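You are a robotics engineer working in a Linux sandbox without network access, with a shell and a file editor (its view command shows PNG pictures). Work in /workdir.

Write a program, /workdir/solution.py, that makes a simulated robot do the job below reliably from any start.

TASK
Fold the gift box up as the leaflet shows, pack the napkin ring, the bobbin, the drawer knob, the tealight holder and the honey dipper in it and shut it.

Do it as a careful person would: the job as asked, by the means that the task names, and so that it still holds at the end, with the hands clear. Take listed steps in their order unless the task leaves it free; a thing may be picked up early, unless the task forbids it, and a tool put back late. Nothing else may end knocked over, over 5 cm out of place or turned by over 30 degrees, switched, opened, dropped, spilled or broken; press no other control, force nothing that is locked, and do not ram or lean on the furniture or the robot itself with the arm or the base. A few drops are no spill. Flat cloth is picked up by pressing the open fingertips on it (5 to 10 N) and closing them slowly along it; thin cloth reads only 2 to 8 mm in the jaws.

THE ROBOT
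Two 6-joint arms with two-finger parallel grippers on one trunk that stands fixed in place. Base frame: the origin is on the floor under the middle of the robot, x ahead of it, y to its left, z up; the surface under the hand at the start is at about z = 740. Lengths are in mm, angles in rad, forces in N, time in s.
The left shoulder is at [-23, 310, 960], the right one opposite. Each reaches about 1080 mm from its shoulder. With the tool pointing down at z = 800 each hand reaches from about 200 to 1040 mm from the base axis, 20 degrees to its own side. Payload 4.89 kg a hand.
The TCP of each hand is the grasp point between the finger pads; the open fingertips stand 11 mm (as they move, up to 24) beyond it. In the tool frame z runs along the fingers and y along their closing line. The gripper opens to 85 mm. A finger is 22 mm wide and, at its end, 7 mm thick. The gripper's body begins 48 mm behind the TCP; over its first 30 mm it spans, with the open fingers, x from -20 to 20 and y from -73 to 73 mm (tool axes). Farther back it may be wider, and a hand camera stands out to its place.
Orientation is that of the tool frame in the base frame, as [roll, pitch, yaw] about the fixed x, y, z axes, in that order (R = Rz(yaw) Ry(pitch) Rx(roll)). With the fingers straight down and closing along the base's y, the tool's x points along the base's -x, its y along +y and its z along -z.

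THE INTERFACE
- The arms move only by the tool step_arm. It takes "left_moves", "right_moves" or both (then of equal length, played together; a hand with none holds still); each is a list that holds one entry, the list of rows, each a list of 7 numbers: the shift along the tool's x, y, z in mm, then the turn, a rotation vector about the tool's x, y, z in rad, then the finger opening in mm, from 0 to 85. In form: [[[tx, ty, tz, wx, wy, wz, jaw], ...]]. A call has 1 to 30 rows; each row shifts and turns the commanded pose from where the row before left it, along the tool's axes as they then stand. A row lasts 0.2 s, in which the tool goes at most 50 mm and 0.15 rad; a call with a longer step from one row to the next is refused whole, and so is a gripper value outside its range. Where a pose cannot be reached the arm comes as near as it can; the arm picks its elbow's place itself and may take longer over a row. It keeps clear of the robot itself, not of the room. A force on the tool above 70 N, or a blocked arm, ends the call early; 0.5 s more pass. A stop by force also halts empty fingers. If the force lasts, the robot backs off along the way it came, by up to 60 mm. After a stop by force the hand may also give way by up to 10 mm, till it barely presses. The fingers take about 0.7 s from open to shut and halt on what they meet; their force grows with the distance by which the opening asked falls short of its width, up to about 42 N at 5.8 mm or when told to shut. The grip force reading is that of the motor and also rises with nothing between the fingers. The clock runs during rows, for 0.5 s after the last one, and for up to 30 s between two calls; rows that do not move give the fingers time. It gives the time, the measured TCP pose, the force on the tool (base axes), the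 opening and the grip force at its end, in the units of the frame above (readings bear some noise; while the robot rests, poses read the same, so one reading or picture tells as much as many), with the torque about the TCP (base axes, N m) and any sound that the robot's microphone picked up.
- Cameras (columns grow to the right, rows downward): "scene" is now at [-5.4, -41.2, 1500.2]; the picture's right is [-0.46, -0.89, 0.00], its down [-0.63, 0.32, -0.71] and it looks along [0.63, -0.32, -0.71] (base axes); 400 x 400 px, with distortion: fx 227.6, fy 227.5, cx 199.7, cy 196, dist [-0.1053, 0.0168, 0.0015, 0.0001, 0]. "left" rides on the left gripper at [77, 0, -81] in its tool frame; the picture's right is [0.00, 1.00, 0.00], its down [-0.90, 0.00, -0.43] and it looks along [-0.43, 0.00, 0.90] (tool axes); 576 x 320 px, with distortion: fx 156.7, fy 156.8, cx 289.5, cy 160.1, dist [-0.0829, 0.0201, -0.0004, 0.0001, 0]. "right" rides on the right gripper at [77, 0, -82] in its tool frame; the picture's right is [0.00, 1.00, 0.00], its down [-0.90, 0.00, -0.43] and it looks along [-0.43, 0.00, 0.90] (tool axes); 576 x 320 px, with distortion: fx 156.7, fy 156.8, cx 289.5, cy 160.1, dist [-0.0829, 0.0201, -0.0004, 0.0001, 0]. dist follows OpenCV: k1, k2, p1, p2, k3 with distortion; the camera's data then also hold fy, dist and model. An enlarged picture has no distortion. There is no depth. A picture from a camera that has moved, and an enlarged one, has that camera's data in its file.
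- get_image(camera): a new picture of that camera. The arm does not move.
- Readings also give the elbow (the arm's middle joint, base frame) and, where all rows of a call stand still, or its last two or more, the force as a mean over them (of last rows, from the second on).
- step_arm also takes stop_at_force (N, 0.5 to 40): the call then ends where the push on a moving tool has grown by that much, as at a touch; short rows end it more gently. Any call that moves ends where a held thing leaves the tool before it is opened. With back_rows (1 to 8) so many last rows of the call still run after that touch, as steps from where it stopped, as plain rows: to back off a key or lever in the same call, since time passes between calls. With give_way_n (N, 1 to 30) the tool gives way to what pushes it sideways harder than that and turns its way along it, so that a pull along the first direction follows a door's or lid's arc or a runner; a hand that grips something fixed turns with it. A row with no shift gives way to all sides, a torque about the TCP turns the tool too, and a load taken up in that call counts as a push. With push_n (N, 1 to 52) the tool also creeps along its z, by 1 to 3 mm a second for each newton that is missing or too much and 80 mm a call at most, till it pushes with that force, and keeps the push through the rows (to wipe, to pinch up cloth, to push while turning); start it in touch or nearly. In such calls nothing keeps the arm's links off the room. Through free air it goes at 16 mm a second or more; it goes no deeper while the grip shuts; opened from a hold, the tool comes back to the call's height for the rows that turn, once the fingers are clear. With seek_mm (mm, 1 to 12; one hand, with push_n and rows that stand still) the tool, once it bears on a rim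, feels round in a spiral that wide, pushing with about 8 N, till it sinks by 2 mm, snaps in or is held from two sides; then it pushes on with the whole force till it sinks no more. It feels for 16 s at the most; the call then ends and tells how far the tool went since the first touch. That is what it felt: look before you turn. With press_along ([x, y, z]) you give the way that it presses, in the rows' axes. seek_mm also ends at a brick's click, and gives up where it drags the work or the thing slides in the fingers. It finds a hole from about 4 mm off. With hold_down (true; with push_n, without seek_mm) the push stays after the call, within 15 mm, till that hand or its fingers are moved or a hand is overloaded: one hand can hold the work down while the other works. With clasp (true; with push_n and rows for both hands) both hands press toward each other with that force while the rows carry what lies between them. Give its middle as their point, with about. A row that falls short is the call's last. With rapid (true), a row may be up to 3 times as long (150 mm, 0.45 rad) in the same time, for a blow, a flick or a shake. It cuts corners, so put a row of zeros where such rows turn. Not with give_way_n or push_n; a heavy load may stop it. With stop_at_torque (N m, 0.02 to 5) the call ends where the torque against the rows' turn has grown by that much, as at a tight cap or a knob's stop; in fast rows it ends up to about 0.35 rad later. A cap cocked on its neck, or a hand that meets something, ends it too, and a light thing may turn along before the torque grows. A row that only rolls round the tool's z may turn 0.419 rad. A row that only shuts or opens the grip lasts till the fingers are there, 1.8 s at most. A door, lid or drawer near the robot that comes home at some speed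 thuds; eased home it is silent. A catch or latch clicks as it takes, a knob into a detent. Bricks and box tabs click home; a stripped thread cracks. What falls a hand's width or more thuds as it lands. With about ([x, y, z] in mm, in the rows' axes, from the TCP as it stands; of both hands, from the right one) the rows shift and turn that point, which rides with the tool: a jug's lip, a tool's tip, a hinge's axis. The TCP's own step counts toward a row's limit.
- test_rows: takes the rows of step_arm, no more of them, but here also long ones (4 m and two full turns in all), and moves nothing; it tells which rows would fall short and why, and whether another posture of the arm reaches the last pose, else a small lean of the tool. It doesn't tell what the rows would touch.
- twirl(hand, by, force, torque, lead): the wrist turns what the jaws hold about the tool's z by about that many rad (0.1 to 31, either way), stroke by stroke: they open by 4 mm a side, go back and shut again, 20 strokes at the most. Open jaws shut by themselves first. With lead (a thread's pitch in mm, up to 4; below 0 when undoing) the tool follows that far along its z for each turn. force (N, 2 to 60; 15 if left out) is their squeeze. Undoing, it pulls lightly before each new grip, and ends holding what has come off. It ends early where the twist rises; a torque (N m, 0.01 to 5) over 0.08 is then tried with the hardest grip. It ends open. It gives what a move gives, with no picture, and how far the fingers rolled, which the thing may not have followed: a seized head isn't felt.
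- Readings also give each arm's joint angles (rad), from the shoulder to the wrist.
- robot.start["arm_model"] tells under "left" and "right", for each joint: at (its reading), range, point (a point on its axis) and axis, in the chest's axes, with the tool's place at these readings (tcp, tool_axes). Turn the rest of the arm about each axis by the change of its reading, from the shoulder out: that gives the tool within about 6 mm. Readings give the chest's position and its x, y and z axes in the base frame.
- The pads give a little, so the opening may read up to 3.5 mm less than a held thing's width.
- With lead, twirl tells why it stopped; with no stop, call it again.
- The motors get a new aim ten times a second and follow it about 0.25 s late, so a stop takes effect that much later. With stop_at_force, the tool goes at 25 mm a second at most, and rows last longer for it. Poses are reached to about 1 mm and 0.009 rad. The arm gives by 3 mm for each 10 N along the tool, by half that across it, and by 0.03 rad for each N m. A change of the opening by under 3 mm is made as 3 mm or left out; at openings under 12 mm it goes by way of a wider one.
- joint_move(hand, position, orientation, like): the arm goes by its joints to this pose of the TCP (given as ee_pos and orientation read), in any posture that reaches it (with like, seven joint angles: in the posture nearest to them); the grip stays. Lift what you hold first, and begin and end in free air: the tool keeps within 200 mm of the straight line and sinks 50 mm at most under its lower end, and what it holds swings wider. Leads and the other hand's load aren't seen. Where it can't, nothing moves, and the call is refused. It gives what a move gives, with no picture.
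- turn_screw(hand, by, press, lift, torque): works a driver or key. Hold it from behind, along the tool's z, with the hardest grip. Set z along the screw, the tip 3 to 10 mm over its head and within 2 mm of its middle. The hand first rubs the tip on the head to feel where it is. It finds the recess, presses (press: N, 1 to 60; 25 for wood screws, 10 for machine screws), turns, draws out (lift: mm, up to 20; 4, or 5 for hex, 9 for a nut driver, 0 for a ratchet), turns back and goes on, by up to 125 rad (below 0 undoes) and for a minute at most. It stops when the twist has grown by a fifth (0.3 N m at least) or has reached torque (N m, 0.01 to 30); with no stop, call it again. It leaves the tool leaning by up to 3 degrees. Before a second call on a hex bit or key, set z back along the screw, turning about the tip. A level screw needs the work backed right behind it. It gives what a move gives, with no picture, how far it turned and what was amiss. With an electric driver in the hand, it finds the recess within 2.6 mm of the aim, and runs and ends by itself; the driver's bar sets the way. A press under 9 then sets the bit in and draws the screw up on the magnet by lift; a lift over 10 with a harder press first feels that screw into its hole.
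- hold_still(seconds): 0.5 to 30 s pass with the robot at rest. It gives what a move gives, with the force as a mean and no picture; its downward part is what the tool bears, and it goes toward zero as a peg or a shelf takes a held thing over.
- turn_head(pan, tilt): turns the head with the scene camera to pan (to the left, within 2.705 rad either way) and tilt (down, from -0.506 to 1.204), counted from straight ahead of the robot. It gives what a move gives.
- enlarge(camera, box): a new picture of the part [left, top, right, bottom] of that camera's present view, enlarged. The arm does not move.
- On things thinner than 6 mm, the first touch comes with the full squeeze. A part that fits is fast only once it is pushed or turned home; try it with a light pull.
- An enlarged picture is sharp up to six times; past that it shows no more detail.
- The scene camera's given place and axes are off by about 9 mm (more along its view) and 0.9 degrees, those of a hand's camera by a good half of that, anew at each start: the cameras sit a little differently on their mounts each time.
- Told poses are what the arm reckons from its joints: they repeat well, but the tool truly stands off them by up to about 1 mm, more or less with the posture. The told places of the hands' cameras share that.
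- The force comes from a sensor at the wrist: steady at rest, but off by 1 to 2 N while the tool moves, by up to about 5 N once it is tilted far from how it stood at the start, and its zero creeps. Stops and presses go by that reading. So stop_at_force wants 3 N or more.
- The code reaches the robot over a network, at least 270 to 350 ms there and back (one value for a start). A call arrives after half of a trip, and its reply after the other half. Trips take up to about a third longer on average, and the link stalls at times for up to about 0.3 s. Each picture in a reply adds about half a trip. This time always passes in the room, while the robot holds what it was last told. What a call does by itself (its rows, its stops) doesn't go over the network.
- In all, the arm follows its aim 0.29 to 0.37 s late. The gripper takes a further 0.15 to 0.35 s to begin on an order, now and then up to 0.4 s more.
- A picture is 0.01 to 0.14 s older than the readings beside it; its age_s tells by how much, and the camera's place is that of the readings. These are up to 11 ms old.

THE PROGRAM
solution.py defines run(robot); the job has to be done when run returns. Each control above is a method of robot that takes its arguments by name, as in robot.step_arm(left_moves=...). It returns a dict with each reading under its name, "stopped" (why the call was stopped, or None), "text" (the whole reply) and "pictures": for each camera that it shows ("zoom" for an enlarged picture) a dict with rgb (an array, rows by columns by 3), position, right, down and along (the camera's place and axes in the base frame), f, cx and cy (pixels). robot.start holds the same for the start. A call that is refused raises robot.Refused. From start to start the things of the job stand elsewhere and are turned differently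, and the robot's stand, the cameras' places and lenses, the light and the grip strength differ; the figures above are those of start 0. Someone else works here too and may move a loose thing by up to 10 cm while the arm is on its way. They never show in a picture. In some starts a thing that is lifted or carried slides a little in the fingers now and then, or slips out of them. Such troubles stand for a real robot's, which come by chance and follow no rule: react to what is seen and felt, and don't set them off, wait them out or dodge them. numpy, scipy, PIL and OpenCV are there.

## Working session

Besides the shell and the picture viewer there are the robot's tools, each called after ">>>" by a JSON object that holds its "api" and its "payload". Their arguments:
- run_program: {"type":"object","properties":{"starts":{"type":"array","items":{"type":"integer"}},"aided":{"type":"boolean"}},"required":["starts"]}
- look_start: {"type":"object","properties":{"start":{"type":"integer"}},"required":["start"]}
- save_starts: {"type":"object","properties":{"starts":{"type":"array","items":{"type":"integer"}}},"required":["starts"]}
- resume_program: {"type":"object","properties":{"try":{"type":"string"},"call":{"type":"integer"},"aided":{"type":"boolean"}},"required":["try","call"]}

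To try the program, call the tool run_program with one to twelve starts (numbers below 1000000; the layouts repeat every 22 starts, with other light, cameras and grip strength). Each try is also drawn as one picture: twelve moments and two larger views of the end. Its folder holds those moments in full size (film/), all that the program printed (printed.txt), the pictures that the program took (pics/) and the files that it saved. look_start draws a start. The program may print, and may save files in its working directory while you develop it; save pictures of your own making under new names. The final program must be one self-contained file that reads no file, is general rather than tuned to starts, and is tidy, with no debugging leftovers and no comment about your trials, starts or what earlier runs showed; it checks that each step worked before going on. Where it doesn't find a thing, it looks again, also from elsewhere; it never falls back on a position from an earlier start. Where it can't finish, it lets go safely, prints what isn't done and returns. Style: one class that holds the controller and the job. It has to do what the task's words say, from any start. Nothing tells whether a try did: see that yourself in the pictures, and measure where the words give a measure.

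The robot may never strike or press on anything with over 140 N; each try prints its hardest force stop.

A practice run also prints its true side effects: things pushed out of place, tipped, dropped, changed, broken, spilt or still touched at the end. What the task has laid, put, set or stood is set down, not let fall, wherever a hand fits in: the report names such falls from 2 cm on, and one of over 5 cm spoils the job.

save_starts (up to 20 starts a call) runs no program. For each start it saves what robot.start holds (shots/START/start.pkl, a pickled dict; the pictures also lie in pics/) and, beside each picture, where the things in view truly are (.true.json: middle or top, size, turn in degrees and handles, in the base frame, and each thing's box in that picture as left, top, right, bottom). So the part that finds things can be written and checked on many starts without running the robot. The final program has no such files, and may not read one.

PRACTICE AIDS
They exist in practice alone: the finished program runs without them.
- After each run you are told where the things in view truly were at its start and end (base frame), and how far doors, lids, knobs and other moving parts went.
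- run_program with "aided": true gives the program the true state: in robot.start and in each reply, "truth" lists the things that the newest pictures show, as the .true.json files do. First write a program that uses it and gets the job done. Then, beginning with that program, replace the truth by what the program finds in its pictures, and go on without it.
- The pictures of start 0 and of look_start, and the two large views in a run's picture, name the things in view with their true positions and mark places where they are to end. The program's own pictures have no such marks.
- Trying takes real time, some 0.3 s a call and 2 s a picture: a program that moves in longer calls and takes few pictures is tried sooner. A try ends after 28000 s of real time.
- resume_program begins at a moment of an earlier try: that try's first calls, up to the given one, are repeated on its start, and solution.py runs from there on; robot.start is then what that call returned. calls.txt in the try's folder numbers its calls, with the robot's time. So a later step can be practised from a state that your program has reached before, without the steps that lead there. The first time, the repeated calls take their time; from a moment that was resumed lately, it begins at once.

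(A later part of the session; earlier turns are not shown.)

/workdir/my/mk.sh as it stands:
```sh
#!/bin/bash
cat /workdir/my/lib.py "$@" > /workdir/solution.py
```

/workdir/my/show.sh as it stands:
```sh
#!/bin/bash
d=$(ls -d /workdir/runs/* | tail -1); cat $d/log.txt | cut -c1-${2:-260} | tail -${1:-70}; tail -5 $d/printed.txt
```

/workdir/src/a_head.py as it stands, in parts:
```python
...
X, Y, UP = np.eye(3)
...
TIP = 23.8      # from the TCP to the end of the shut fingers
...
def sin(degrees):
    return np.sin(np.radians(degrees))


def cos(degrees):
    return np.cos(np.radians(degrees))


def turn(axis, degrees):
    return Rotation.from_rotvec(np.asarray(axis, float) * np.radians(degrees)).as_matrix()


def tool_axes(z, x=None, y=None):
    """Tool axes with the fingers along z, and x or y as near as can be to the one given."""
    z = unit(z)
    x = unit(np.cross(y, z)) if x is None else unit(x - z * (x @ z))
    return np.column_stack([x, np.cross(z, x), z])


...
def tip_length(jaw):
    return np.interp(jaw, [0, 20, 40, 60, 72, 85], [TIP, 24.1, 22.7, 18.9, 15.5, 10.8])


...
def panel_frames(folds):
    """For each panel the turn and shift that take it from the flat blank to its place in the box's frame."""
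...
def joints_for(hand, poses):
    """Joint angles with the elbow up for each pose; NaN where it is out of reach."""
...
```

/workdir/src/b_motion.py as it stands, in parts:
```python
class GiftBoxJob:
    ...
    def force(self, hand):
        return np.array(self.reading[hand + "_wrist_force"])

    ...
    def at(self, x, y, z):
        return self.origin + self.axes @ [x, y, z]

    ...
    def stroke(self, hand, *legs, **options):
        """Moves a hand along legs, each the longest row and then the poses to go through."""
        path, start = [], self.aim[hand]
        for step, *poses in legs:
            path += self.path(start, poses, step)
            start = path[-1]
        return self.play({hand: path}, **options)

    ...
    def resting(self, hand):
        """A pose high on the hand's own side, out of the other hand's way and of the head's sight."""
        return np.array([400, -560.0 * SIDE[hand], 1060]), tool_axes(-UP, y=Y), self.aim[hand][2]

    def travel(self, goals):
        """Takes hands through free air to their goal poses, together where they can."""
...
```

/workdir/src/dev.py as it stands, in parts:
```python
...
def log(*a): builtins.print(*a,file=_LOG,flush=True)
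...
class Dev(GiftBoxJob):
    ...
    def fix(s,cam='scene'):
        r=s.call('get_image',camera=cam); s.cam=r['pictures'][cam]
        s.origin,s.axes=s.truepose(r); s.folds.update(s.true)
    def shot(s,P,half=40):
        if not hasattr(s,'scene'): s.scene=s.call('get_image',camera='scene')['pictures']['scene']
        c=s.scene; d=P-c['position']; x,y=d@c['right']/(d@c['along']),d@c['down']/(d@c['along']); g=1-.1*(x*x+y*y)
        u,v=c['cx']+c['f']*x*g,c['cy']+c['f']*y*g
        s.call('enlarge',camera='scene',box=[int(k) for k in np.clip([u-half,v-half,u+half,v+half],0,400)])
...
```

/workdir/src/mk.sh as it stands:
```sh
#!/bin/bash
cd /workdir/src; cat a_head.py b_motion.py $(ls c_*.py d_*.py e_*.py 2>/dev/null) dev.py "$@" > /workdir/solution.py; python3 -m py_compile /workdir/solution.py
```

>>> {"api": "resume_program", "payload": {"try": "027_start15", "call": 76, "aided": true}}

```text
start 15: the program ran to its end; ended at 234 s after 34 calls; force stops 0; side effects: gift box is still touched; picture: runs/034_start15/film.png
truly, at the start (base frame, mm): gift box middle [572.0, -210.0, 741.0], turned 2.0 degrees; napkin ring middle [588.0, -507.0, 751.0], turned -19.0 degrees; gift box inside top [572.0, -208.0, 743.0], turned 2.0 degrees; bobbin middle [582.0, -606.0, 752.0], turned -6.0 degrees; drawer knob middle [480.0, -468.0, 752.0], turned -158.0 degrees; tealight holder middle [787.0, -406.0, 751.0], turned -83.0 degrees; honey dipper middle [879.0, -550.0, 751.0], turned -16.0 degrees; gift box left front ear middle [457.0, -342.0, 741.0], turned to -0.0 degrees (shut 90.0, open 0.0); gift box back wall middle [567.0, -84.0, 741.0], turned to -0.0 degrees (shut 90.0, open 0.0); gift box lid middle [563.0, 36.0, 741.0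], turned to 0.0 degrees (shut 90.0, open 0.0); gift box inner wall middle [579.0, -390.0, 741.0], turned to 0.0 degrees (shut 90.0, open 0.0); gift box left lid wing middle [452.0, 35.0, 741.0], turned to 0.0 degrees (shut 90.0, open 0.0); gift box left back ear middle [447.0, -90.0, 741.0], turned to 0.0 degrees (shut 90.0, open 0.0); gift box right lid wing middle [673.0, 44.0, 741.0], turned to 0.0 degrees (shut 90.0, open 0.0); gift box right back ear middle [688.0, -80.0, 741.0], turned to 0.0 degrees (shut 90.0, open 0.0); gift box wall top middle [578.0, -363.0, 741.0], turned to 0.0 degrees (shut 90.0, open 0.0)
truly, at the end (base frame, mm): gift box middle [522.0, -107.0, 741.0], turned -1.0 degrees; napkin ring middle [588.0, -507.0, 751.0], turned -19.0 degrees; gift box inside top [522.0, -105.0, 743.0], turned -1.0 degrees; bobbin middle [582.0, -606.0, 752.0], turned -6.0 degrees; drawer knob middle [480.0, -468.0, 752.0], turned -158.0 degrees; tealight holder middle [787.0, -406.0, 751.0], turned -83.0 degrees; honey dipper middle [879.0, -550.0, 751.0], turned -16.0 degrees; gift box back wall middle [524.0, 19.0, 741.0], turned to 0.0 degrees (shut 90.0, open 0.0); gift box right back ear middle [637.0, 10.0, 766.0], turned to -41.3 degrees (shut 90.0, open 0.0); gift box left back ear middle [410.0, 14.0, 765.0], turned to -38.2 degrees (shut 90.0, open 0.0); gift box right side middle [617.0, -108.0, 766.0], turned to 91.9 degrees (shut 90.0, open 0.0); gift box left side middle [425.0, -105.0, 766.0], turned to 88.7 degrees (shut 90.0, open 0.0); gift box lid middle [525.0, 139.0, 741.0], turned to -0.0 degrees (shut 90.0, open 0.0); gift box right lid wing middle [636.0, 141.0, 742.0], turned to 0.1 degrees (shut 90.0, open 0.0); gift box left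 lid wing middle [415.0, 144.0, 742.0], turned to 0.0 degrees (shut 90.0, open 0.0); gift box right front ear middle [587.0, -207.0, 765.0], turned to 88.4 degrees (shut 90.0, open 0.0)
truly, parts that move: gift box left front ear turns from 90 (shut) to 0 (open) degrees: -0 at the start, -38.2 to 143.9 on the way, 85.7 at the end; gift box back wall turns from 90 (shut) to 0 (open) degrees: -0 at the start, -0 to -0 on the way, 0 at the end; gift box lid turns from 90 (shut) to 0 (open) degrees: 0 at the start, 0 to 0 on the way, -0 at the end; gift box inner wall turns from 90 (shut) to 0 (open) degrees: 0 at the start, 0 to 114.7 on the way, 67.1 at the end; gift box left lid wing turns from 90 (shut) to 0 (open) degrees: 0 at the start, 0 to 0 on the way, 0 at the end; gift box left back ear turns from 90 (shut) to 0 (open) degrees: 0 at the start, -38.2 to 0 on the way, -38.2 at the end; gift box right lid wing turns from 90 (shut) to 0 (open) degrees: 0 at the start, 0 to 0.1 on the way, 0.1 at the end; gift box right back ear turns from 90 (shut) to 0 (open) degrees: 0 at the start, -41.4 to 0 on the way, -41.3 at the end
```

```bash
cd /workdir; my/show.sh 90 230 | sed 's/ L \[[^]]*\] F \[[^]]*\] j[0-9]*//; s/RBE=-[0-9]* LBE=-[0-9]*//'
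```

```text
   travel right 2.1s [-0.  -0.5 -0.9]
start     176.7 R [  -0.3 -217.1   97.9] F [-0.2  0.9  0.1] j0 box [-0.4  0.5] -1.0 0  LFE=74 RS=87 LS=85
        tab [   0.  -103.3    1.6] -0.0 0.1 -0.0 20.8 0.0
z0 -0.49999999999997724
push0     182.9 R [  -0.3 -206.7   24. ] F [ -0.2 -13.2   2.1] j0 box [0.6 0.5] -1.0 0  LFE=74 RS=87 LS=85 RFE=75
        tab [   0.  -103.3    1.5] -0.0 0.0 -0.0 21.0 0.0
push      184.2 R [   0.1 -204.9   23.9] F [ -1.1 -20.7   2.3] j0 box [0.6 0.5] -1.0 0  LFE=74 RS=87 LS=85 RFE=75
        tab [   0.  -103.3    1.5] -0.0 -0.0 0.0 21.1 0.0
t45       187.8 R [   0.6 -191.5   56.8] F [ -0.1 -15.2  10. ] j0 box [0.6 1.5] -1.0 0  LFE=74 RS=87 LS=85 WT=14 IW=29 RFE=75
        tab [  0.  -89.7  36.8] -0.0 14.5 29.0 20.6 0.0
rest      189.9 R [   0.2 -212.1   24.6] F [0.8 0.1 0.4] j0 box [0.6 1.5] -1.0 0  LFE=74 RS=87 LS=85 IW=10 RFE=75
        tab [   0.  -102.5   10.6] 0.1 0.2 10.3 21.2 0.0
arc5      191.2 R [   0.3 -211.3   26.6] F [ -2.2 -21.8   5.3] j0 box [0.6 1.5] -1.0 0  LFE=74 RS=87 LS=85 IW=12 RFE=75
        tab [   0.  -102.    12.5] -0.0 0.5 12.5 21.3 0.0
arc15     193.0 R [   0.7 -204.4   42.3] F [ -2.1 -16.1   6.7] j0 box [0.6 2.5] -1.0 0  LFE=74 RS=87 LS=85 WT=8 IW=25 RFE=75
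        tab [  0.  -95.3  29.2] -0.0 8.4 24.8 20.9 0.0
arc30     195.1 R [   0.8 -189.7   61.7] F [ 1.1 -5.3  2.9] j0 box [0.6 2.5] -1.0 0  LFE=74 RS=87 LS=85 FW=4 WT=14 IW=41 RFE=75
        tab [  0. -79.  49.] 4.2 14.1 40.9 21.0 0.0
arc45     197.3 R [   0.8 -172.9   76.3] F [ 1.3 -3.1  0.6] j0 box [0.6 2.5] -1.0 0  LFE=74 RS=87 LS=85 FW=13 WT=14 IW=53 RFE=75
        tab [  0.  -61.2  63.2] 12.9 14.1 52.8 20.5 0.0
arc60     199.5 R [   0.7 -153.9   86.7] F [-0.1 -2.8 -0.4] j0 box [0.6 2.5] -1.0 0  LFE=74 RS=86 LS=85 FW=24 WT=14 IW=62 RFE=76
        tab [  0.  -40.8  73.2] 24.0 14.0 61.6 20.6 0.0
(-20, 68) 201.5 R [   0.5 -129.5   92.7] F [ 1.2 -2.9  2.1] j0 box [0.6 2.5] -1.0 0  LFE=77 RS=83 LS=85 FW=38 WT=14 IW=70 RFE=78
        tab [  0.  -15.6  77.9] 38.5 13.9 69.6 20.8 0.0
(0, 71)   203.2 R [   0.6 -108.6   95.9] F [-0.2 -2.4  2.3] j0 box [0.6 2.5] -1.0 0  LFE=81 RS=82 LS=85 FW=55 WT=12 IW=70 RFE=82
        tab [ 0.  6. 80.] 55.2 11.9 70.3 21.0 0.0
(16, 72)  205.0 R [  0.4 -93.3  97. ] F [ 0.1 -1.4  2.6] j0 box [1.6 2.5] -1.0 0  LFE=85 RS=82 LS=85 FW=69 WT=11 IW=68 RFE=86
        tab [ 0.  22.5 79. ] 68.7 10.7 67.9 21.6 0.0
(30, 68)  206.6 R [  0.6 -78.6  93.5] F [ 0.1 -1.1  2.2] j0 box [1.6 2.5] -1.0 0  LFE=88 RS=82 LS=85 FW=81 WT=10 IW=68 RFE=88
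        tab [ 0.  38.1 73. ] 80.9 10.4 67.5 20.6 0.0
(40, 60)  208.2 R [  0.6 -68.5  85.4] F [-0.   0.7  3.4] j0 box [1.6 2.5] -1.0 0  LFE=89 RS=82 LS=80 FW=89 WT=11 IW=74 RFE=89
        tab [ 0.  48.7 61.8] 89.0 10.6 73.5 21.2 0.0
(43, 55)  209.3 R [  0.7 -66.2  80.8] F [-0.9 -2.3  5.1] j0 box [1.6 2.5] -1.0 0  LFE=92 RS=82 LS=80 FW=91 WT=12 IW=79 RFE=92
        tab [ 0.  50.8 54.8] 90.7 11.7 78.8 16.0 0.0
open      213.1 R [  0.5 -88.4  78.6] F [1.1 0.5 3.2] j46 box [1.6 2.5] -1.0 0  LFE=77 RS=82 LS=80 FW=44 WT=9 IW=96 RFE=79
        tab [ 0.   3.  65.6] 43.8 8.9 95.6 1.0 46.4
down      215.2 R [  0.6 -85.8  71.1] F [-3.4 -4.4 18.3] j46 box [1.6 2.5] -1.0 0  LFE=83 RS=86 LS=80 FW=43 WT=9 IW=110 RFE=83
        tab [ 0.   7.2 54.3] 42.8 9.1 110.1 5.6 45.6
roll35    217.0 R [  0.6 -86.1  68.8] F [-8.9 -8.5 38.2] j42 box [1.6 2.5] -1.0 0  LFE=88 RS=91 LS=80 FW=45 WT=9 IW=115 RFE=88
        tab [ 0.   9.9 50.3] 44.7 9.2 114.6 10.2 41.6
roll55    218.8 R [  0.7 -95.6  67.2] F [-11.6 -26.4  56.1] j36 box [1.6 2.5] -1.0 0  LFE=89 RS=91 LS=80 FW=45 WT=9 IW=115 RFE=89
        tab [ 0.   9.8 50.2] 44.6 9.2 114.7 21.6 36.0
roll72    220.8 R [  1.1 -92.4  44.7] F [0.2 2.  9.2] j34 box [1.6 2.5] -1.0 0  LFE=97 RS=92 LS=80 FW=58 WT=8 IW=113 RFE=89
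        tab [ 0.  20.6 48.9] 57.8 8.0 113.2 7.1 34.4
roll80    222.0 R [  0.9 -93.2  43.9] F [-0.5  4.1  9.3] j35 box [1.6 2.5] -1.0 0  LFE=88 RS=92 LS=80 FW=57 WT=8 IW=113 RFE=89
        tab [ 0.  19.7 49.2] 56.8 8.0 113.3 6.4 34.8
squeeze   223.8 R [  1.  -96.5  41.8] F [-0.3  4.6  9.2] j36 box [1.6 2.5] -1.0 0  LFE=88 RS=92 LS=80 FW=53 WT=8 IW=114 RFE=89
        tab [ 0.  16.4 49.9] 52.8 8.0 113.9 6.2 35.6
down      225.4 R [  1.3 -98.8  35.8] F [ 1.2 -2.9  9.9] j38 box [1.6 1.5] -1.0 0  LFE=88 RS=92 LS=80 FW=50 WT=8 IW=114 RFE=88
        tab [ 0.  14.1 50.2] 50.0 7.9 114.5 4.0 37.6
open      227.3 R [  0.9 -98.2  39.1] F [0.6 0.  3.4] j36 box [1.6 1.5] -1.0 0  LFE=87 RS=92 LS=80 FW=51 WT=8 IW=114 RFE=89
        tab [ 0.  14.5 51. ] 50.7 7.8 113.5 4.4 36.4
   ! 228.7 stopped in row 3 (right hand): the held thing left the tool; the commanded pose is now the measured one
off       229.9 R [ -0.8 -98.6 116.4] F [0.3 1.  1.3] j30 box [1.6 1.5] -1.0 0  LFE=86 RS=92 LS=80 FW=46 WT=1 IW=67 RFE=88
        tab [  0.  -17.2  85.3] 46.2 1.4 67.1 0.0 30.0
   travel right 2.6s [-0.3 -0.1 -0.5]
parked    232.5 R [-115.4 -455.1  319.5] F [0.4 0.5 0.3] j30 box [ 0.4 -0.2] -1.0 0  LFE=86 RS=92 LS=89 FW=46 WT=1 IW=67 RFE=88
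        tab [  0.  -17.2  85.3] 46.2 1.4 67.1 0.1 30.0
```

```bash
cd /workdir/src; cat > x5.py <<'E'
def run(robot):
    s=Dev(robot); h='right'
    s.origin,s.axes=np.array([520.5,-108.3,740]),turn(UP,-1.0); s.edge=(X,410.)
    s.folds.update({'right side':87,'left side':85,'right front ear':75,'left front ear':75,'right back ear':-40,'left back ear':-40})
    s.aim[h]=(*s.aim[h][:2],0); s.aim['left']=(*s.aim['left'][:2],0); s.holder='left'; s.spot=s.at(0,80,3)
    def S(t):
        F=panel_frames(s.true); Q,o=F['inner wall']; s.S(t); log('        tab',Q@[0,-205,1.5]+o-[0,-101.7,0],s.true.get('front wall'),s.true.get('wall top'),s.true.get('inner wall'),s.reading['right_finger_force'],s.reading['right_opening'])
    n=s.axes[:,1]
    R=min((tool_axes(-UP,x=k*n) for k in (1,-1)),key=lambda R:abs(joints_for(h,[(s.at(0,-150,30),R)])[0,5]))
    def lead(u,z): return s.at(0,-101.7+u-11,z+TIP),R,0
    s.travel({h:lead(-108,75)}); s.fix('right'); S('start')
    s.stroke(h,(40,lead(-108,12)),(8,lead(-108,3)))
    s.stroke(h,(1.5,lead(-108,-8)),stop_at_force=3)
    z0=s.pose(h)[0][2]-TIP-740-0.6; log('z0',z0)
    push=21; short=7
    s.stroke(h,(3,lead(-108,z0),lead(-101+short,z0))); S('push0')
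    short+=np.clip((push+s.force(h)@n)/2,-5,8)
    s.stroke(h,(2,lead(-101+short,z0))); S('push')
    s.stroke(h,(20,*[lead(-50-(51-short)*cos(a),z0+(51-.7*short)*sin(a)) for a in (2,4,7,10,13,16,19,22,26,30,35,40,45)])); S('t45')
    s.stroke(h,(12,lead(-88,31),lead(-104,15),lead(-104,1))); S('rest')
    def arc(a): r=np.interp(a,[5,15,50,60],[96,95,95,94]); return lead(-r*cos(a),r*sin(a)+1.5-np.interp(a,[5,30,60],[9,10,14]))
    for A in ([5],[8,11,15],[20,25,30],[35,40,45],[50,55]):
        s.stroke(h,(6,*map(arc,A))); S('arc%d'%A[-1])
    for p in [(-20,68),(9,68),(19,64),(27,57),(46,49),(46,42),(44,36)]:
        s.stroke(h,(6,lead(*p))); S(str(p))
    s.stroke(h,(10,lead(46,50),lead(20,70),lead(-30,85),lead(-45,110))); S('off')
    sg=min((1,-1),key=lambda k:abs(joints_for(h,[(s.at(0,-150,30),tool_axes(-UP,y=k*n))])[0,5]))
    H=s.at(0,-101.7,0)
    def pose(u,z,phi,j):
        c=n*cos(phi)+UP*sin(phi); zz=n*sin(phi)-UP*cos(phi)
        return H+n*u+UP*z+c*j/2-zz*tip_length(j),tool_axes(zz,y=sg*c),j
    s.folds.update(s.true)
    s.travel({h:pose(-75,85,35,85)})
    s.stroke(h,(15,pose(-45,30,35,85),pose(-32,24,35,85))); S('set')
    s.stroke(h,(6,pose(-24,26,35,85),pose(-12,33,35,85),pose(-1,38,35,85))); S('wall')
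    def roll(a,r=38):
        phi=min(35,max(0,33*(1-a/80))); u=6+r*cos(a)+1.5*sin(a); z=50-r*sin(a)+1.5*cos(a)
        j=(u+1)/cos(phi); return pose(-1,z-j*sin(phi),phi,j)
    s.stroke(h,(4,pose(-1,43,35,70),pose(-1,42,35,55),roll(-20))); S('on')
    for A in([-12,-5,5,15],[25,35,45],[55,65],[72],[80]):
        s.stroke(h,(4,*map(roll,A))); S('roll%d'%A[-1])
    p,R,_=pose(-1.5,9,0,9.7)
    s.stroke(h,(4,*[(p,R,0)]*4)); S('squeeze')
    s.stroke(h,(1,(p-4*n,R,0))); S('out')
    s.stroke(h,(1,(p,R,0))); S('in')
    s.stroke(h,(2,(p-6*UP,R,0))); S('down')
    s.stroke(h,(4,*[(p,R,30)]*4)); S('open')
    s.stroke(h,(30,(p+80*UP,R,30))); S('off')
    s.travel({h:s.resting(h)}); s.fix(); s.shot(s.at(0,-100,20),25); S('parked')
E
./mk.sh x5.py
cat > /workdir/my/sh.sh <<'E'
#!/bin/bash
/workdir/my/show.sh ${1:-90} 260 | sed 's/ L \[[^]]*\] F \[[^]]*\] j[0-9]*//; s/RBE=-[0-9]* LBE=-[0-9]*//'
E
chmod +x /workdir/my/sh.sh
```

```text
(no output)
```

>>> {"api": "resume_program", "payload": {"try": "027_start15", "call": 76, "aided": true}}

```text
start 15: the program crashed; ended at 244 s after 37 calls; force stops 0; side effects: gift box is still touched; picture: runs/035_start15/film.png
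truly, at the start (base frame, mm): gift box middle [572.0, -210.0, 741.0], turned 2.0 degrees; napkin ring middle [588.0, -507.0, 751.0], turned -19.0 degrees; gift box inside top [572.0, -208.0, 743.0], turned 2.0 degrees; bobbin middle [582.0, -606.0, 752.0], turned -6.0 degrees; drawer knob middle [480.0, -468.0, 752.0], turned -158.0 degrees; tealight holder middle [787.0, -406.0, 751.0], turned -83.0 degrees; honey dipper middle [879.0, -550.0, 751.0], turned -16.0 degrees; gift box left front ear middle [457.0, -342.0, 741.0], turned to -0.0 degrees (shut 90.0, open 0.0); gift box back wall middle [567.0, -84.0, 741.0], turned to -0.0 degrees (shut 90.0, open 0.0); gift box lid middle [563.0, 36.0, 741.0], turned to 0.0 degrees (shut 90.0, open 0.0); gift box inner wall middle [579.0, -390.0, 741.0], turned to 0.0 degrees (shut 90.0, open 0.0); gift box left lid wing middle [452.0, 35.0, 741.0], turned to 0.0 degrees (shut 90.0, open 0.0); gift box left back ear middle [447.0, -90.0, 741.0], turned to 0.0 degrees (shut 90.0, open 0.0); gift box right lid wing middle [673.0, 44.0, 741.0], turned to 0.0 degrees (shut 90.0, open 0.0); gift box right back ear middle [688.0, -80.0, 741.0], turned to 0.0 degrees (shut 90.0, open 0.0); gift box wall top middle [578.0, -363.0, 741.0], turned to 0.0 degrees (shut 90.0, open 0.0)
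truly, at the end (base frame, mm): gift box middle [519.0, -112.0, 741.0], turned -2.0 degrees; napkin ring middle [588.0, -507.0, 751.0], turned -19.0 degrees; gift box inside top [519.0, -111.0, 743.0], turned -2.0 degrees; bobbin middle [582.0, -606.0, 752.0], turned -6.0 degrees; drawer knob middle [480.0, -468.0, 752.0], turned -158.0 degrees; honey dipper middle [879.0, -550.0, 751.0], turned -16.0 degrees; gift box back wall middle [522.0, 13.0, 742.0], turned to 1.3 degrees (shut 90.0, open 0.0); gift box right back ear middle [636.0, 3.0, 766.0], turned to -41.7 degrees (shut 90.0, open 0.0); gift box left back ear middle [408.0, 11.0, 765.0], turned to -38.2 degrees (shut 90.0, open 0.0); gift box right side middle [614.0, -115.0, 766.0], turned to 91.9 degrees (shut 90.0, open 0.0); gift box left side middle [421.0, -109.0, 766.0], turned to 87.6 degrees (shut 90.0, open 0.0); gift box lid middle [526.0, 134.0, 742.0], turned to -1.3 degrees (shut 90.0, open 0.0); gift box right lid wing middle [637.0, 134.0, 742.0], turned to 0.1 degrees (shut 90.0, open 0.0); gift box left lid wing middle [415.0, 141.0, 743.0], turned to 1.0 degrees (shut 90.0, open 0.0); gift box inner wall middle [515.0, -240.0, 799.0], turned to 61.9 degrees (shut 90.0, open 0.0); gift box right front ear middle [582.0, -213.0, 765.0], turned to 88.3 degrees (shut 90.0, open 0.0)
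truly, parts that move: gift box left front ear turns from 90 (shut) to 0 (open) degrees: -0 at the start, -0 to 122.4 on the way, 83.8 at the end; gift box back wall turns from 90 (shut) to 0 (open) degrees: -0 at the start, -0 to 18.7 on the way, 1.3 at the end; gift box lid turns from 90 (shut) to 0 (open) degrees: 0 at the start, -1.3 to 0 on the way, -1.3 at the end; gift box inner wall turns from 90 (shut) to 0 (open) degrees: 0 at the start, 0 to 107.1 on the way, 61.9 at the end; gift box left lid wing turns from 90 (shut) to 0 (open) degrees: 0 at the start, 0 to 1 on the way, 1 at the end; gift box left back ear turns from 90 (shut) to 0 (open) degrees: 0 at the start, -38.2 to 0 on the way, -38.2 at the end; gift box right lid wing turns from 90 (shut) to 0 (open) degrees: 0 at the start, 0 to 0.1 on the way, 0.1 at the end; gift box right back ear turns from 90 (shut) to 0 (open) degrees: 0 at the start, -41.7 to 0 on the way, -41.7 at the end
Traceback (most recent call last):
  File "solution.py", line 668, in run
    s.travel({h:s.resting(h)}); s.fix(); s.shot(s.at(0,-100,20),25); S('parked')
    ~~~~~~~~^^^^^^^^^^^^^^^^^^
  File "solution.py", line 619, in travel
    t=s.reading['time_s']; super().travel(goals); log('   travel',*goals,'%.1fs'%(s.reading['time_s']-t),*[s.pose(h)[0]-goals[h][0] for h in goals])
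                           ~~~~~~~~~~~~~~^^^^^^^
  File "solution.py", line 389, in travel
    raise Trouble("a move was stopped: " + stop)
<run_path>.Trouble: a move was stopped: stopped in row 3 (right hand): the held thing left the tool; the commanded pose is now the measured one
```

```bash
cd /workdir; my/sh.sh
```

```text
   travel right 1.7s [-0.5 -0.4 -0.3]
start     176.3 R [  -0.8 -221.    98.5] F [0.6 0.7 0. ] j0 box [-0.4  0.5] -1.0 0  LFE=74 RS=87 LS=85 RFE=75
        tab [   0.  -103.3    1.6] -0.0 0.1 -0.0 21.0 0.0
z0 -0.29999999999993177
push0     182.5 R [  -0.6 -212.6   24.2] F [  0.1 -18.5   2.2] j0 box [0.6 0.5] -1.0 0  LFE=74 RS=87 LS=85 RFE=75
        tab [   0.  -103.3    1.6] -0.0 0.1 -0.0 16.1 0.0
push      183.6 R [  -0.4 -211.4   24.2] F [ -0.1 -21.2   1.7] j0 box [0.5 1.5] -1.0 0  LFE=74 RS=87 LS=85 RFE=75
        tab [   0.  -103.3    1.5] -0.0 0.0 0.0 16.2 0.0
t45       187.2 R [   0.  -197.7   58.6] F [ -0.3 -16.4  10.6] j0 box [0.5 2.5] -1.0 0  LFE=74 RS=87 LS=85 WT=14 IW=32 RFE=75
        tab [  0.  -88.7  37.7] -0.0 13.7 31.5 16.5 0.0
rest      189.2 R [   0.  -216.5   24.7] F [0.6 0.4 0.4] j0 box [0.5 2.5] -1.0 0  LFE=74 RS=87 LS=85 IW=14 RFE=75
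        tab [   0.  -101.5   15.1] 0.4 1.0 14.2 21.2 0.0
arc5      190.6 R [  -0.1 -209.7   24.8] F [ 0.1 -4.3  0.5] j0 box [0.5 1.5] -1.0 0  LFE=74 RS=87 LS=85 WT=1 IW=15 RFE=75
        tab [   0.  -101.3   15.8] 0.4 1.1 14.9 16.2 0.0
arc15     192.3 R [  -0.1 -205.    40.3] F [ 1.  -3.1  0. ] j0 box [0.5 1.5] -1.0 0  LFE=74 RS=87 LS=85 FW=5 WT=5 IW=21 RFE=75
        tab [  0.  -96.1  31.6] 4.7 5.1 21.1 15.9 0.0
arc30     194.5 R [  -0.5 -195.1   61.9] F [ 0.3 -1.6 -0.9] j0 box [0.5 1.5] -1.0 0  LFE=74 RS=87 LS=85 FW=14 WT=9 IW=26 RFE=75
        tab [  0.  -85.1  52. ] 14.0 8.6 25.6 16.0 0.0
arc45     196.6 R [  -0.6 -180.4   80.7] F [-0.2 -2.3 -0.1] j0 box [0.5 1.5] -1.0 0  LFE=74 RS=86 LS=85 FW=25 WT=11 IW=30 RFE=76
        tab [  0.  -69.3  69.8] 24.8 10.9 29.5 16.5 0.0
arc55     198.4 R [  -0.4 -167.3   89.7] F [-0.2 -3.7  1. ] j0 box [0.5 1.5] -1.0 0  LFE=75 RS=84 LS=84 FW=32 WT=13 IW=33 RFE=77
        tab [  0.  -55.9  78.9] 31.5 12.9 33.4 16.1 0.0
(-20, 68) 200.6 R [  -0.6 -132.9   92.3] F [ 0.4 -2.7  1.4] j0 box [0.5 1.5] -1.0 0  LFE=84 RS=82 LS=80 FW=65 WT=8 IW=23 RFE=85
        tab [  0.  -17.5  99.7] 64.8 7.5 23.4 15.8 0.0
(9, 68)   202.5 R [  -0.1 -104.6   92.2] F [ 0.4 -4.2  0.7] j0 box [0.5 1.5] -1.0 0  LFE=91 RS=82 LS=80 FW=91 WT=6 IW=21 RFE=91
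        tab [ 0.  24.  99.2] 90.7 6.2 20.7 15.7 0.0
(19, 64)  203.9 R [ -0.1 -95.5  89.3] F [ 0.3 -8.2  4.8] j0 box [0.5 1.5] -1.0 0  LFE=119 RS=82 LS=79 FW=94 WT=15 IW=29 RFE=135
        tab [ 0.  42.8 87.5] 94.5 15.1 29.3 15.9 0.0
(27, 57)  205.2 R [  0.4 -86.1  82.9] F [ 0.8 -5.2  5.8] j0 box [0.5 1.5] -1.0 0  LFE=122 RS=82 LS=78 FW=95 WT=41 IW=30 RFE=144
        tab [ 0.  56.9 64.6] 95.3 41.3 30.5 16.1 0.0
(46, 49)  207.1 R [  1.8 -70.2  82.1] F [ -0.3 -14.6  23. ] j0 box [0.5 1.5] -1.0 0  LFE=120 RS=82 LS=78 FW=96 WT=45 IW=33 RFE=147
        tab [ 0.  58.3 58.8] 95.6 44.7 33.3 16.5 0.0
(46, 42)  208.5 R [  1.9 -70.   80.3] F [ -1.4 -15.1  35.2] j0 box [0.5 1.5] -1.0 0  LFE=121 RS=82 LS=79 FW=95 WT=44 IW=38 RFE=144
        tab [ 0.  58.2 56.1] 95.3 44.1 37.5 16.0 0.0
(44, 36)  209.9 R [  1.7 -70.1  78.8] F [ -5.1 -12.3  47.8] j0 box [0.5 1.5] -1.0 0  LFE=122 RS=82 LS=80 FW=95 WT=45 IW=40 RFE=139
        tab [ 0.  57.9 54.1] 94.8 45.0 39.5 16.2 0.0
off       213.8 R [  -0.5 -157.7  133.7] F [-0.2  0.6  0.2] j0 box [0.5 1.5] -1.0 0  LFE=81 RS=82 LS=81 FW=53 WT=24 IW=19 RFE=83
        tab [  0.  -24.8  94.9] 53.4 23.7 19.0 21.0 0.0
   travel right 2.4s [-0.6 -0.1  0.5]
set       218.4 R [  -0.4 -104.5   57.2] F [1.1 1.6 0.2] j85 box [0.5 1.5] -1.0 0  LFE=81 RS=82 LS=81 FW=53 WT=24 IW=19 RFE=83
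        tab [  0.  -24.8  94.9] 53.4 23.7 19.0 0.0 85.2
wall      220.9 R [  0.2 -74.1  70.5] F [-0.1 -1.9 -1.5] j85 box [0.5 1.5] -1.0 0  LFE=89 RS=82 LS=81 FW=86 WT=24 IW=19 RFE=89
        tab [ 0.  29.4 93.6] 86.0 23.7 19.0 0.2 85.2
on        223.4 R [  0.4 -94.4  70.5] F [-2.7 -2.7 12.2] j56 box [0.5 1.5] -1.0 0  LFE=88 RS=83 LS=80 FW=82 WT=27 IW=25 RFE=88
        tab [ 0.  28.6 90.9] 81.8 26.6 24.6 10.6 56.0
roll15    226.2 R [  0.3 -93.1  52.4] F [-3.  -7.2  8.7] j55 box [0.5 1.5] -1.0 0  LFE=85 RS=83 LS=80 FW=70 WT=46 IW=45 RFE=86
        tab [ 0.  32.5 68.7] 69.9 45.5 45.2 13.8 54.8
roll45    228.0 R [  0.4 -90.6  46.7] F [-1.2  0.3 11.6] j48 box [0.5 1.5] -1.0 0  LFE=86 RS=83 LS=81 FW=72 WT=21 IW=84 RFE=86
        tab [ 0.  34.8 55.3] 72.4 21.4 84.4 25.2 48.0
roll65    229.3 R [  0.2 -90.5  43.7] F [-0.9  7.9 13.4] j47 box [0.5 1.5] -1.0 0  LFE=87 RS=84 LS=84 FW=74 WT=21 IW=92 RFE=87
        tab [ 0.  35.4 48.6] 73.5 20.8 92.1 22.8 47.2
roll72    230.5 R [  0.5 -90.8  42.7] F [ 0.1  8.2 12.9] j47 box [0.5 1.5] -1.0 0  LFE=87 RS=86 LS=86 FW=74 WT=21 IW=94 RFE=87
        tab [ 0.  35.5 46.3] 74.0 20.7 94.5 21.3 46.8
roll80    231.6 R [  0.5 -90.8  41.5] F [-1.7 12.7 10.5] j46 box [0.5 1.5] -1.0 0  LFE=88 RS=87 LS=87 FW=75 WT=21 IW=97 RFE=88
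        tab [ 0.  35.6 43.8] 74.6 20.6 97.2 21.6 46.4
squeeze   233.6 R [  0.7 -91.5  40. ] F [ 0.2 20.9 16.9] j46 box [0.5 1.5] -1.0 0  LFE=88 RS=88 LS=88 FW=74 WT=21 IW=98 RFE=88
        tab [ 0.  35.2 42.3] 74.5 21.2 98.5 20.6 46.0
out       235.4 R [  0.8 -93.1  39.4] F [-0.2 27.1 14.3] j46 box [ 0.6 -0.5] -1.0 0  LFE=88 RS=88 LS=88 FW=74 WT=21 IW=100 RFE=88
        tab [ 0.  34.7 41.4] 74.2 21.2 99.8 24.9 46.0
in        237.2 R [  0.8 -93.8  38.9] F [-0.8 12.1 14.1] j46 box [ 0.6 -0.5] -1.0 0  LFE=88 RS=89 LS=89 FW=74 WT=20 IW=102 RFE=88
        tab [ 0.  34.3 40.6] 74.2 20.1 101.9 24.9 46.4
down      238.8 R [  1.  -93.   34.7] F [ 0.2 15.8 17.8] j47 box [ 0.6 -0.5] -1.0 0  LFE=89 RS=90 LS=90 FW=75 WT=17 IW=107 RFE=89
        tab [ 0.  34.2 38.6] 75.2 16.6 107.1 22.9 46.8
open      240.8 R [  0.9 -93.2  34.9] F [ 2.9 14.5  4.2] j46 box [ 0.6 -1.5] -1.0 0  LFE=89 RS=90 LS=90 FW=75 WT=16 IW=107 RFE=89
        tab [ 0.  34.3 38.7] 75.3 16.4 107.1 22.6 46.0
off       242.5 R [ -2.1 -95.2 108.4] F [ -1.6   8.5 -10.2] j47 box [0.5 3.5] -1.0 19 BW=19  LFE=86 RS=92 LS=90 FW=41 WT=25 IW=99 RFE=89
        tab [ 0.   8.3 51.3] 40.8 25.3 99.1 26.1 46.8
   ! 244.0 stopped in row 3 (right hand): the held thing left the tool; the commanded pose is now the measured one
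    t=s.reading['time_s']; super().travel(goals); log('   travel',*goals,'%.1fs'%(s.reading['time_s']-t),*[s.pose(h)[0]-goals[h][0] for h in goals])
                           ~~~~~~~~~~~~~~^^^^^^^
  File "solution.py", line 389, in travel
    raise Trouble("a move was stopped: " + stop)
<run_path>.Trouble: a move was stopped: stopped in row 3 (right hand): the held thing left the tool; the commanded pose is now the measured one
```

```bash
cd /workdir/src; python3 - <<'E'
s=open('x5.py').read()
a=s.index("    for p in [(-20,68)"); b=s.index("    sg=min(")
s=s[:a]+'''    s.stroke(h,(8,*[lead(-r*cos(a),r*sin(a)) for a,r in ((58,86),(68,87),(78,88),(88,89),(98,90),(104,90))])); S('up')
    for a,r in ((35,45),(45,44),(55,43),(65,42),(75,41),(85,41)):
        s.stroke(h,(6,lead(r*sin(a),49.3+r*cos(a)))); S('psi%d'%a)
    for a,r in ((95,20),(110,21),(125,22),(140,23)):
        s.stroke(h,(6,lead(22+r*sin(a),49.3+r*cos(a)))); S('psi%d'%a)
    s.stroke(h,(10,lead(42,50),lead(20,70),lead(-10,90),lead(-30,115))); S('off')
    if s.true['wall top']<35: return
'''+s[b:]
s=s.replace("s.stroke(h,(30,(p+80*UP,R,30))); S('off')","if s.reading['right_opening']>33: return\n    s.stroke(h,(30,(p+80*UP,R,30))); S('off')")
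open('x6.py','w').write(s)
E
./mk.sh x6.py; sed -n 76,100p /workdir/runs/035_start15/calls.txt | tr '\n' ';'
```

```text
76 174.6 s step_arm;77 176.3 s step_arm;78 176.7 s get_image;79 178.6 s step_arm;80 180.3 s step_arm;81 182.5 s step_arm;82 183.6 s step_arm;83 187.2 s step_arm;84 189.2 s step_arm;85 190.6 s step_arm;86 192.3 s step_arm;87 194.5 s step_arm;88 196.6 s step_arm;89 198.4 s step_arm;90 200.6 s step_arm;91 202.5 s step_arm;92 203.9 s step_arm;93 205.2 s step_arm;94 207.1 s step_arm;95 208.5 s step_arm;96 209.9 s step_arm;97 213.8 s step_arm;98 216.2 s step_arm;99 218.4 s step_arm;100 220.9 s step_arm;
```

>>> {"api": "resume_program", "payload": {"try": "027_start15", "call": 76, "aided": true}}

```text
start 15: the program ran to its end; ended at 219 s after 25 calls; force stops 0; side effects: gift box is still touched; picture: runs/036_start15/film.png
truly, at the start (base frame, mm): gift box middle [572.0, -210.0, 741.0], turned 2.0 degrees; napkin ring middle [588.0, -507.0, 751.0], turned -19.0 degrees; gift box inside top [572.0, -208.0, 743.0], turned 2.0 degrees; bobbin middle [582.0, -606.0, 752.0], turned -6.0 degrees; drawer knob middle [480.0, -468.0, 752.0], turned -158.0 degrees; tealight holder middle [787.0, -406.0, 751.0], turned -83.0 degrees; honey dipper middle [879.0, -550.0, 751.0], turned -16.0 degrees; gift box left front ear middle [457.0, -342.0, 741.0], turned to -0.0 degrees (shut 90.0, open 0.0); gift box back wall middle [567.0, -84.0, 741.0], turned to -0.0 degrees (shut 90.0, open 0.0); gift box lid middle [563.0, 36.0, 741.0], turned to 0.0 degrees (shut 90.0, open 0.0); gift box inner wall middle [579.0, -390.0, 741.0], turned to 0.0 degrees (shut 90.0, open 0.0); gift box left lid wing middle [452.0, 35.0,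 741.0], turned to 0.0 degrees (shut 90.0, open 0.0); gift box left back ear middle [447.0, -90.0, 741.0], turned to 0.0 degrees (shut 90.0, open 0.0); gift box right lid wing middle [673.0, 44.0, 741.0], turned to 0.0 degrees (shut 90.0, open 0.0); gift box right back ear middle [688.0, -80.0, 741.0], turned to 0.0 degrees (shut 90.0, open 0.0); gift box wall top middle [578.0, -363.0, 741.0], turned to 0.0 degrees (shut 90.0, open 0.0)
truly, at the end (base frame, mm): gift box middle [521.0, -107.0, 741.0], turned -1.0 degrees; napkin ring middle [588.0, -507.0, 751.0], turned -19.0 degrees; gift box inside top [521.0, -105.0, 743.0], turned -1.0 degrees; bobbin middle [582.0, -606.0, 752.0], turned -6.0 degrees; drawer knob middle [480.0, -468.0, 752.0], turned -158.0 degrees; tealight holder middle [787.0, -406.0, 751.0], turned -83.0 degrees; gift box back wall middle [524.0, 19.0, 741.0], turned to 0.0 degrees (shut 90.0, open 0.0); gift box inner wall middle [519.0, -230.0, 806.0], turned to 51.3 degrees (shut 90.0, open 0.0); gift box wall top middle [519.0, -240.0, 782.0], turned to 13.9 degrees (shut 90.0, open 0.0); gift box right back ear middle [640.0, 10.0, 763.0], turned to -41.3 degrees (shut 90.0, open 0.0); gift box left back ear middle [408.0, 15.0, 764.0], turned to -38.2 degrees (shut 90.0, open 0.0); gift box front wall middle [519.0, -223.0, 760.0], turned to 51.7 degrees (shut 90.0, open 0.0); gift box left front ear middle [449.0, -207.0, 768.0], turned to 82.6 degrees (shut 90.0, open 0.0); gift box right side middle [620.0, -109.0, 766.0], turned to 84.0 degrees (shut 90.0, open 0.0); gift box right front ear middle [590.0, -210.0, 768.0], turned to 82.7 degrees (shut 90.0, open 0.0); gift box left side middle [422.0, -105.0, 766.0], turned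 to 84.0 degrees (shut 90.0, open 0.0)
truly, parts that move: gift box left front ear turns from 90 (shut) to 0 (open) degrees: -0 at the start, -0 to 94.5 on the way, 82.6 at the end; gift box back wall turns from 90 (shut) to 0 (open) degrees: -0 at the start, -0 to -0 on the way, 0 at the end; gift box lid turns from 90 (shut) to 0 (open) degrees: 0 at the start, 0 to 0 on the way, -0 at the end; gift box inner wall turns from 90 (shut) to 0 (open) degrees: 0 at the start, 0 to 100.2 on the way, 51.3 at the end; gift box left lid wing turns from 90 (shut) to 0 (open) degrees: 0 at the start, 0 to 0 on the way, 0 at the end; gift box left back ear turns from 90 (shut) to 0 (open) degrees: 0 at the start, -38.2 to 0 on the way, -38.2 at the end; gift box right lid wing turns from 90 (shut) to 0 (open) degrees: 0 at the start, 0 to 0 on the way, 0 at the end; gift box right back ear turns from 90 (shut) to 0 (open) degrees: 0 at the start, -41.4 to 0 on the way, -41.3 at the end
```

```bash
cd /workdir; my/sh.sh | tail -n +22
```

```text
        tab [  0.  -57.3  77.6] 29.9 14.6 32.4 16.0 0.0
up        201.9 R [  0.1 -92.  111.4] F [0.4 0.  2. ] j0 box [0.5 2.5] -1.0 0  LFE=89 RS=82 LS=80 FW=89 WT=10 IW=24 RFE=89
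        tab [ 0.  26.6 96.9] 88.9 9.9 24.1 16.8 0.0
psi35     203.1 R [ -0.  -88.  109.8] F [ 1.  -2.1  1.5] j0 box [0.5 2.5] -1.0 0  LFE=92 RS=82 LS=80 FW=91 WT=11 IW=25 RFE=92
        tab [ 0.  31.1 95. ] 90.7 10.9 25.1 16.3 0.0
psi45     204.6 R [ -0.  -82.9 105.9] F [-0.4 -2.2  4.1] j0 box [0.5 2.5] -1.0 0  LFE=92 RS=82 LS=80 FW=91 WT=15 IW=31 RFE=93
        tab [ 0.  37.7 89.5] 90.8 14.6 30.9 16.0 0.0
psi55     206.0 R [  0.4 -78.2  99.4] F [-0.4 -0.3  5.2] j0 box [0.5 1.5] -1.0 0  LFE=93 RS=82 LS=80 FW=91 WT=20 IW=38 RFE=93
        tab [ 0.  44.6 81.2] 90.9 19.5 37.9 15.9 0.0
psi65     207.4 R [  0.7 -74.9  93.2] F [-0.   0.1  5.3] j0 box [0.5 1.5] -1.0 0  LFE=93 RS=82 LS=80 FW=91 WT=23 IW=45 RFE=93
        tab [ 0.  49.1 72.7] 90.9 23.1 45.2 16.0 0.0
psi75     208.8 R [  0.6 -73.2  85.3] F [0.9 0.3 4.8] j0 box [0.5 1.5] -1.0 0  LFE=93 RS=82 LS=80 FW=91 WT=24 IW=58 RFE=92
        tab [ 0.  51.9 61.7] 90.8 23.9 57.9 16.5 0.0
psi85     210.2 R [  0.7 -72.3  80.5] F [-1.2 -0.7  9.6] j0 box [0.5 1.5] -1.0 0  LFE=94 RS=82 LS=80 FW=91 WT=26 IW=64 RFE=94
        tab [ 0.  52.5 54.3] 90.9 25.7 64.5 16.2 0.0
psi95     211.4 R [  0.6 -71.5  78.5] F [-2.9 -2.3 17.3] j0 box [0.5 1.5] -1.0 0  LFE=94 RS=82 LS=80 FW=91 WT=29 IW=68 RFE=96
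        tab [ 0.  52.7 48. ] 91.2 29.0 68.1 16.4 0.0
psi110    212.6 R [  0.6 -71.7  76.2] F [-4.2 -2.5 25.5] j0 box [0.5 1.5] -1.0 0  LFE=94 RS=82 LS=81 FW=91 WT=28 IW=79 RFE=96
        tab [ 0.  50.6 40.1] 91.1 28.2 78.7 15.8 0.0
psi125    213.7 R [  1.  -71.8  73.2] F [-3.2  2.5 31.1] j0 box [0.5 1.5] -1.0 0  LFE=93 RS=83 LS=82 FW=91 WT=28 IW=90 RFE=93
        tab [ 0.  46.6 31.6] 90.8 27.8 90.3 16.0 0.0
psi140    214.9 R [  1.6 -72.7  69.5] F [-2.5  9.5 33.8] j0 box [0.5 1.5] -1.0 0  LFE=89 RS=83 LS=83 FW=88 WT=30 IW=100 RFE=89
        tab [ 0.  40.1 24.7] 88.5 29.9 100.2 16.2 0.0
off       218.5 R [  -0.3 -143.2  138.4] F [ 0.3  0.7 -0.4] j0 box [0.5 1.5] -1.0 0  LFE=83 RS=84 LS=84 FW=52 WT=14 IW=51 RFE=83
        tab [  0.  -10.3  88.6] 51.7 13.9 51.3 21.3 0.0
```

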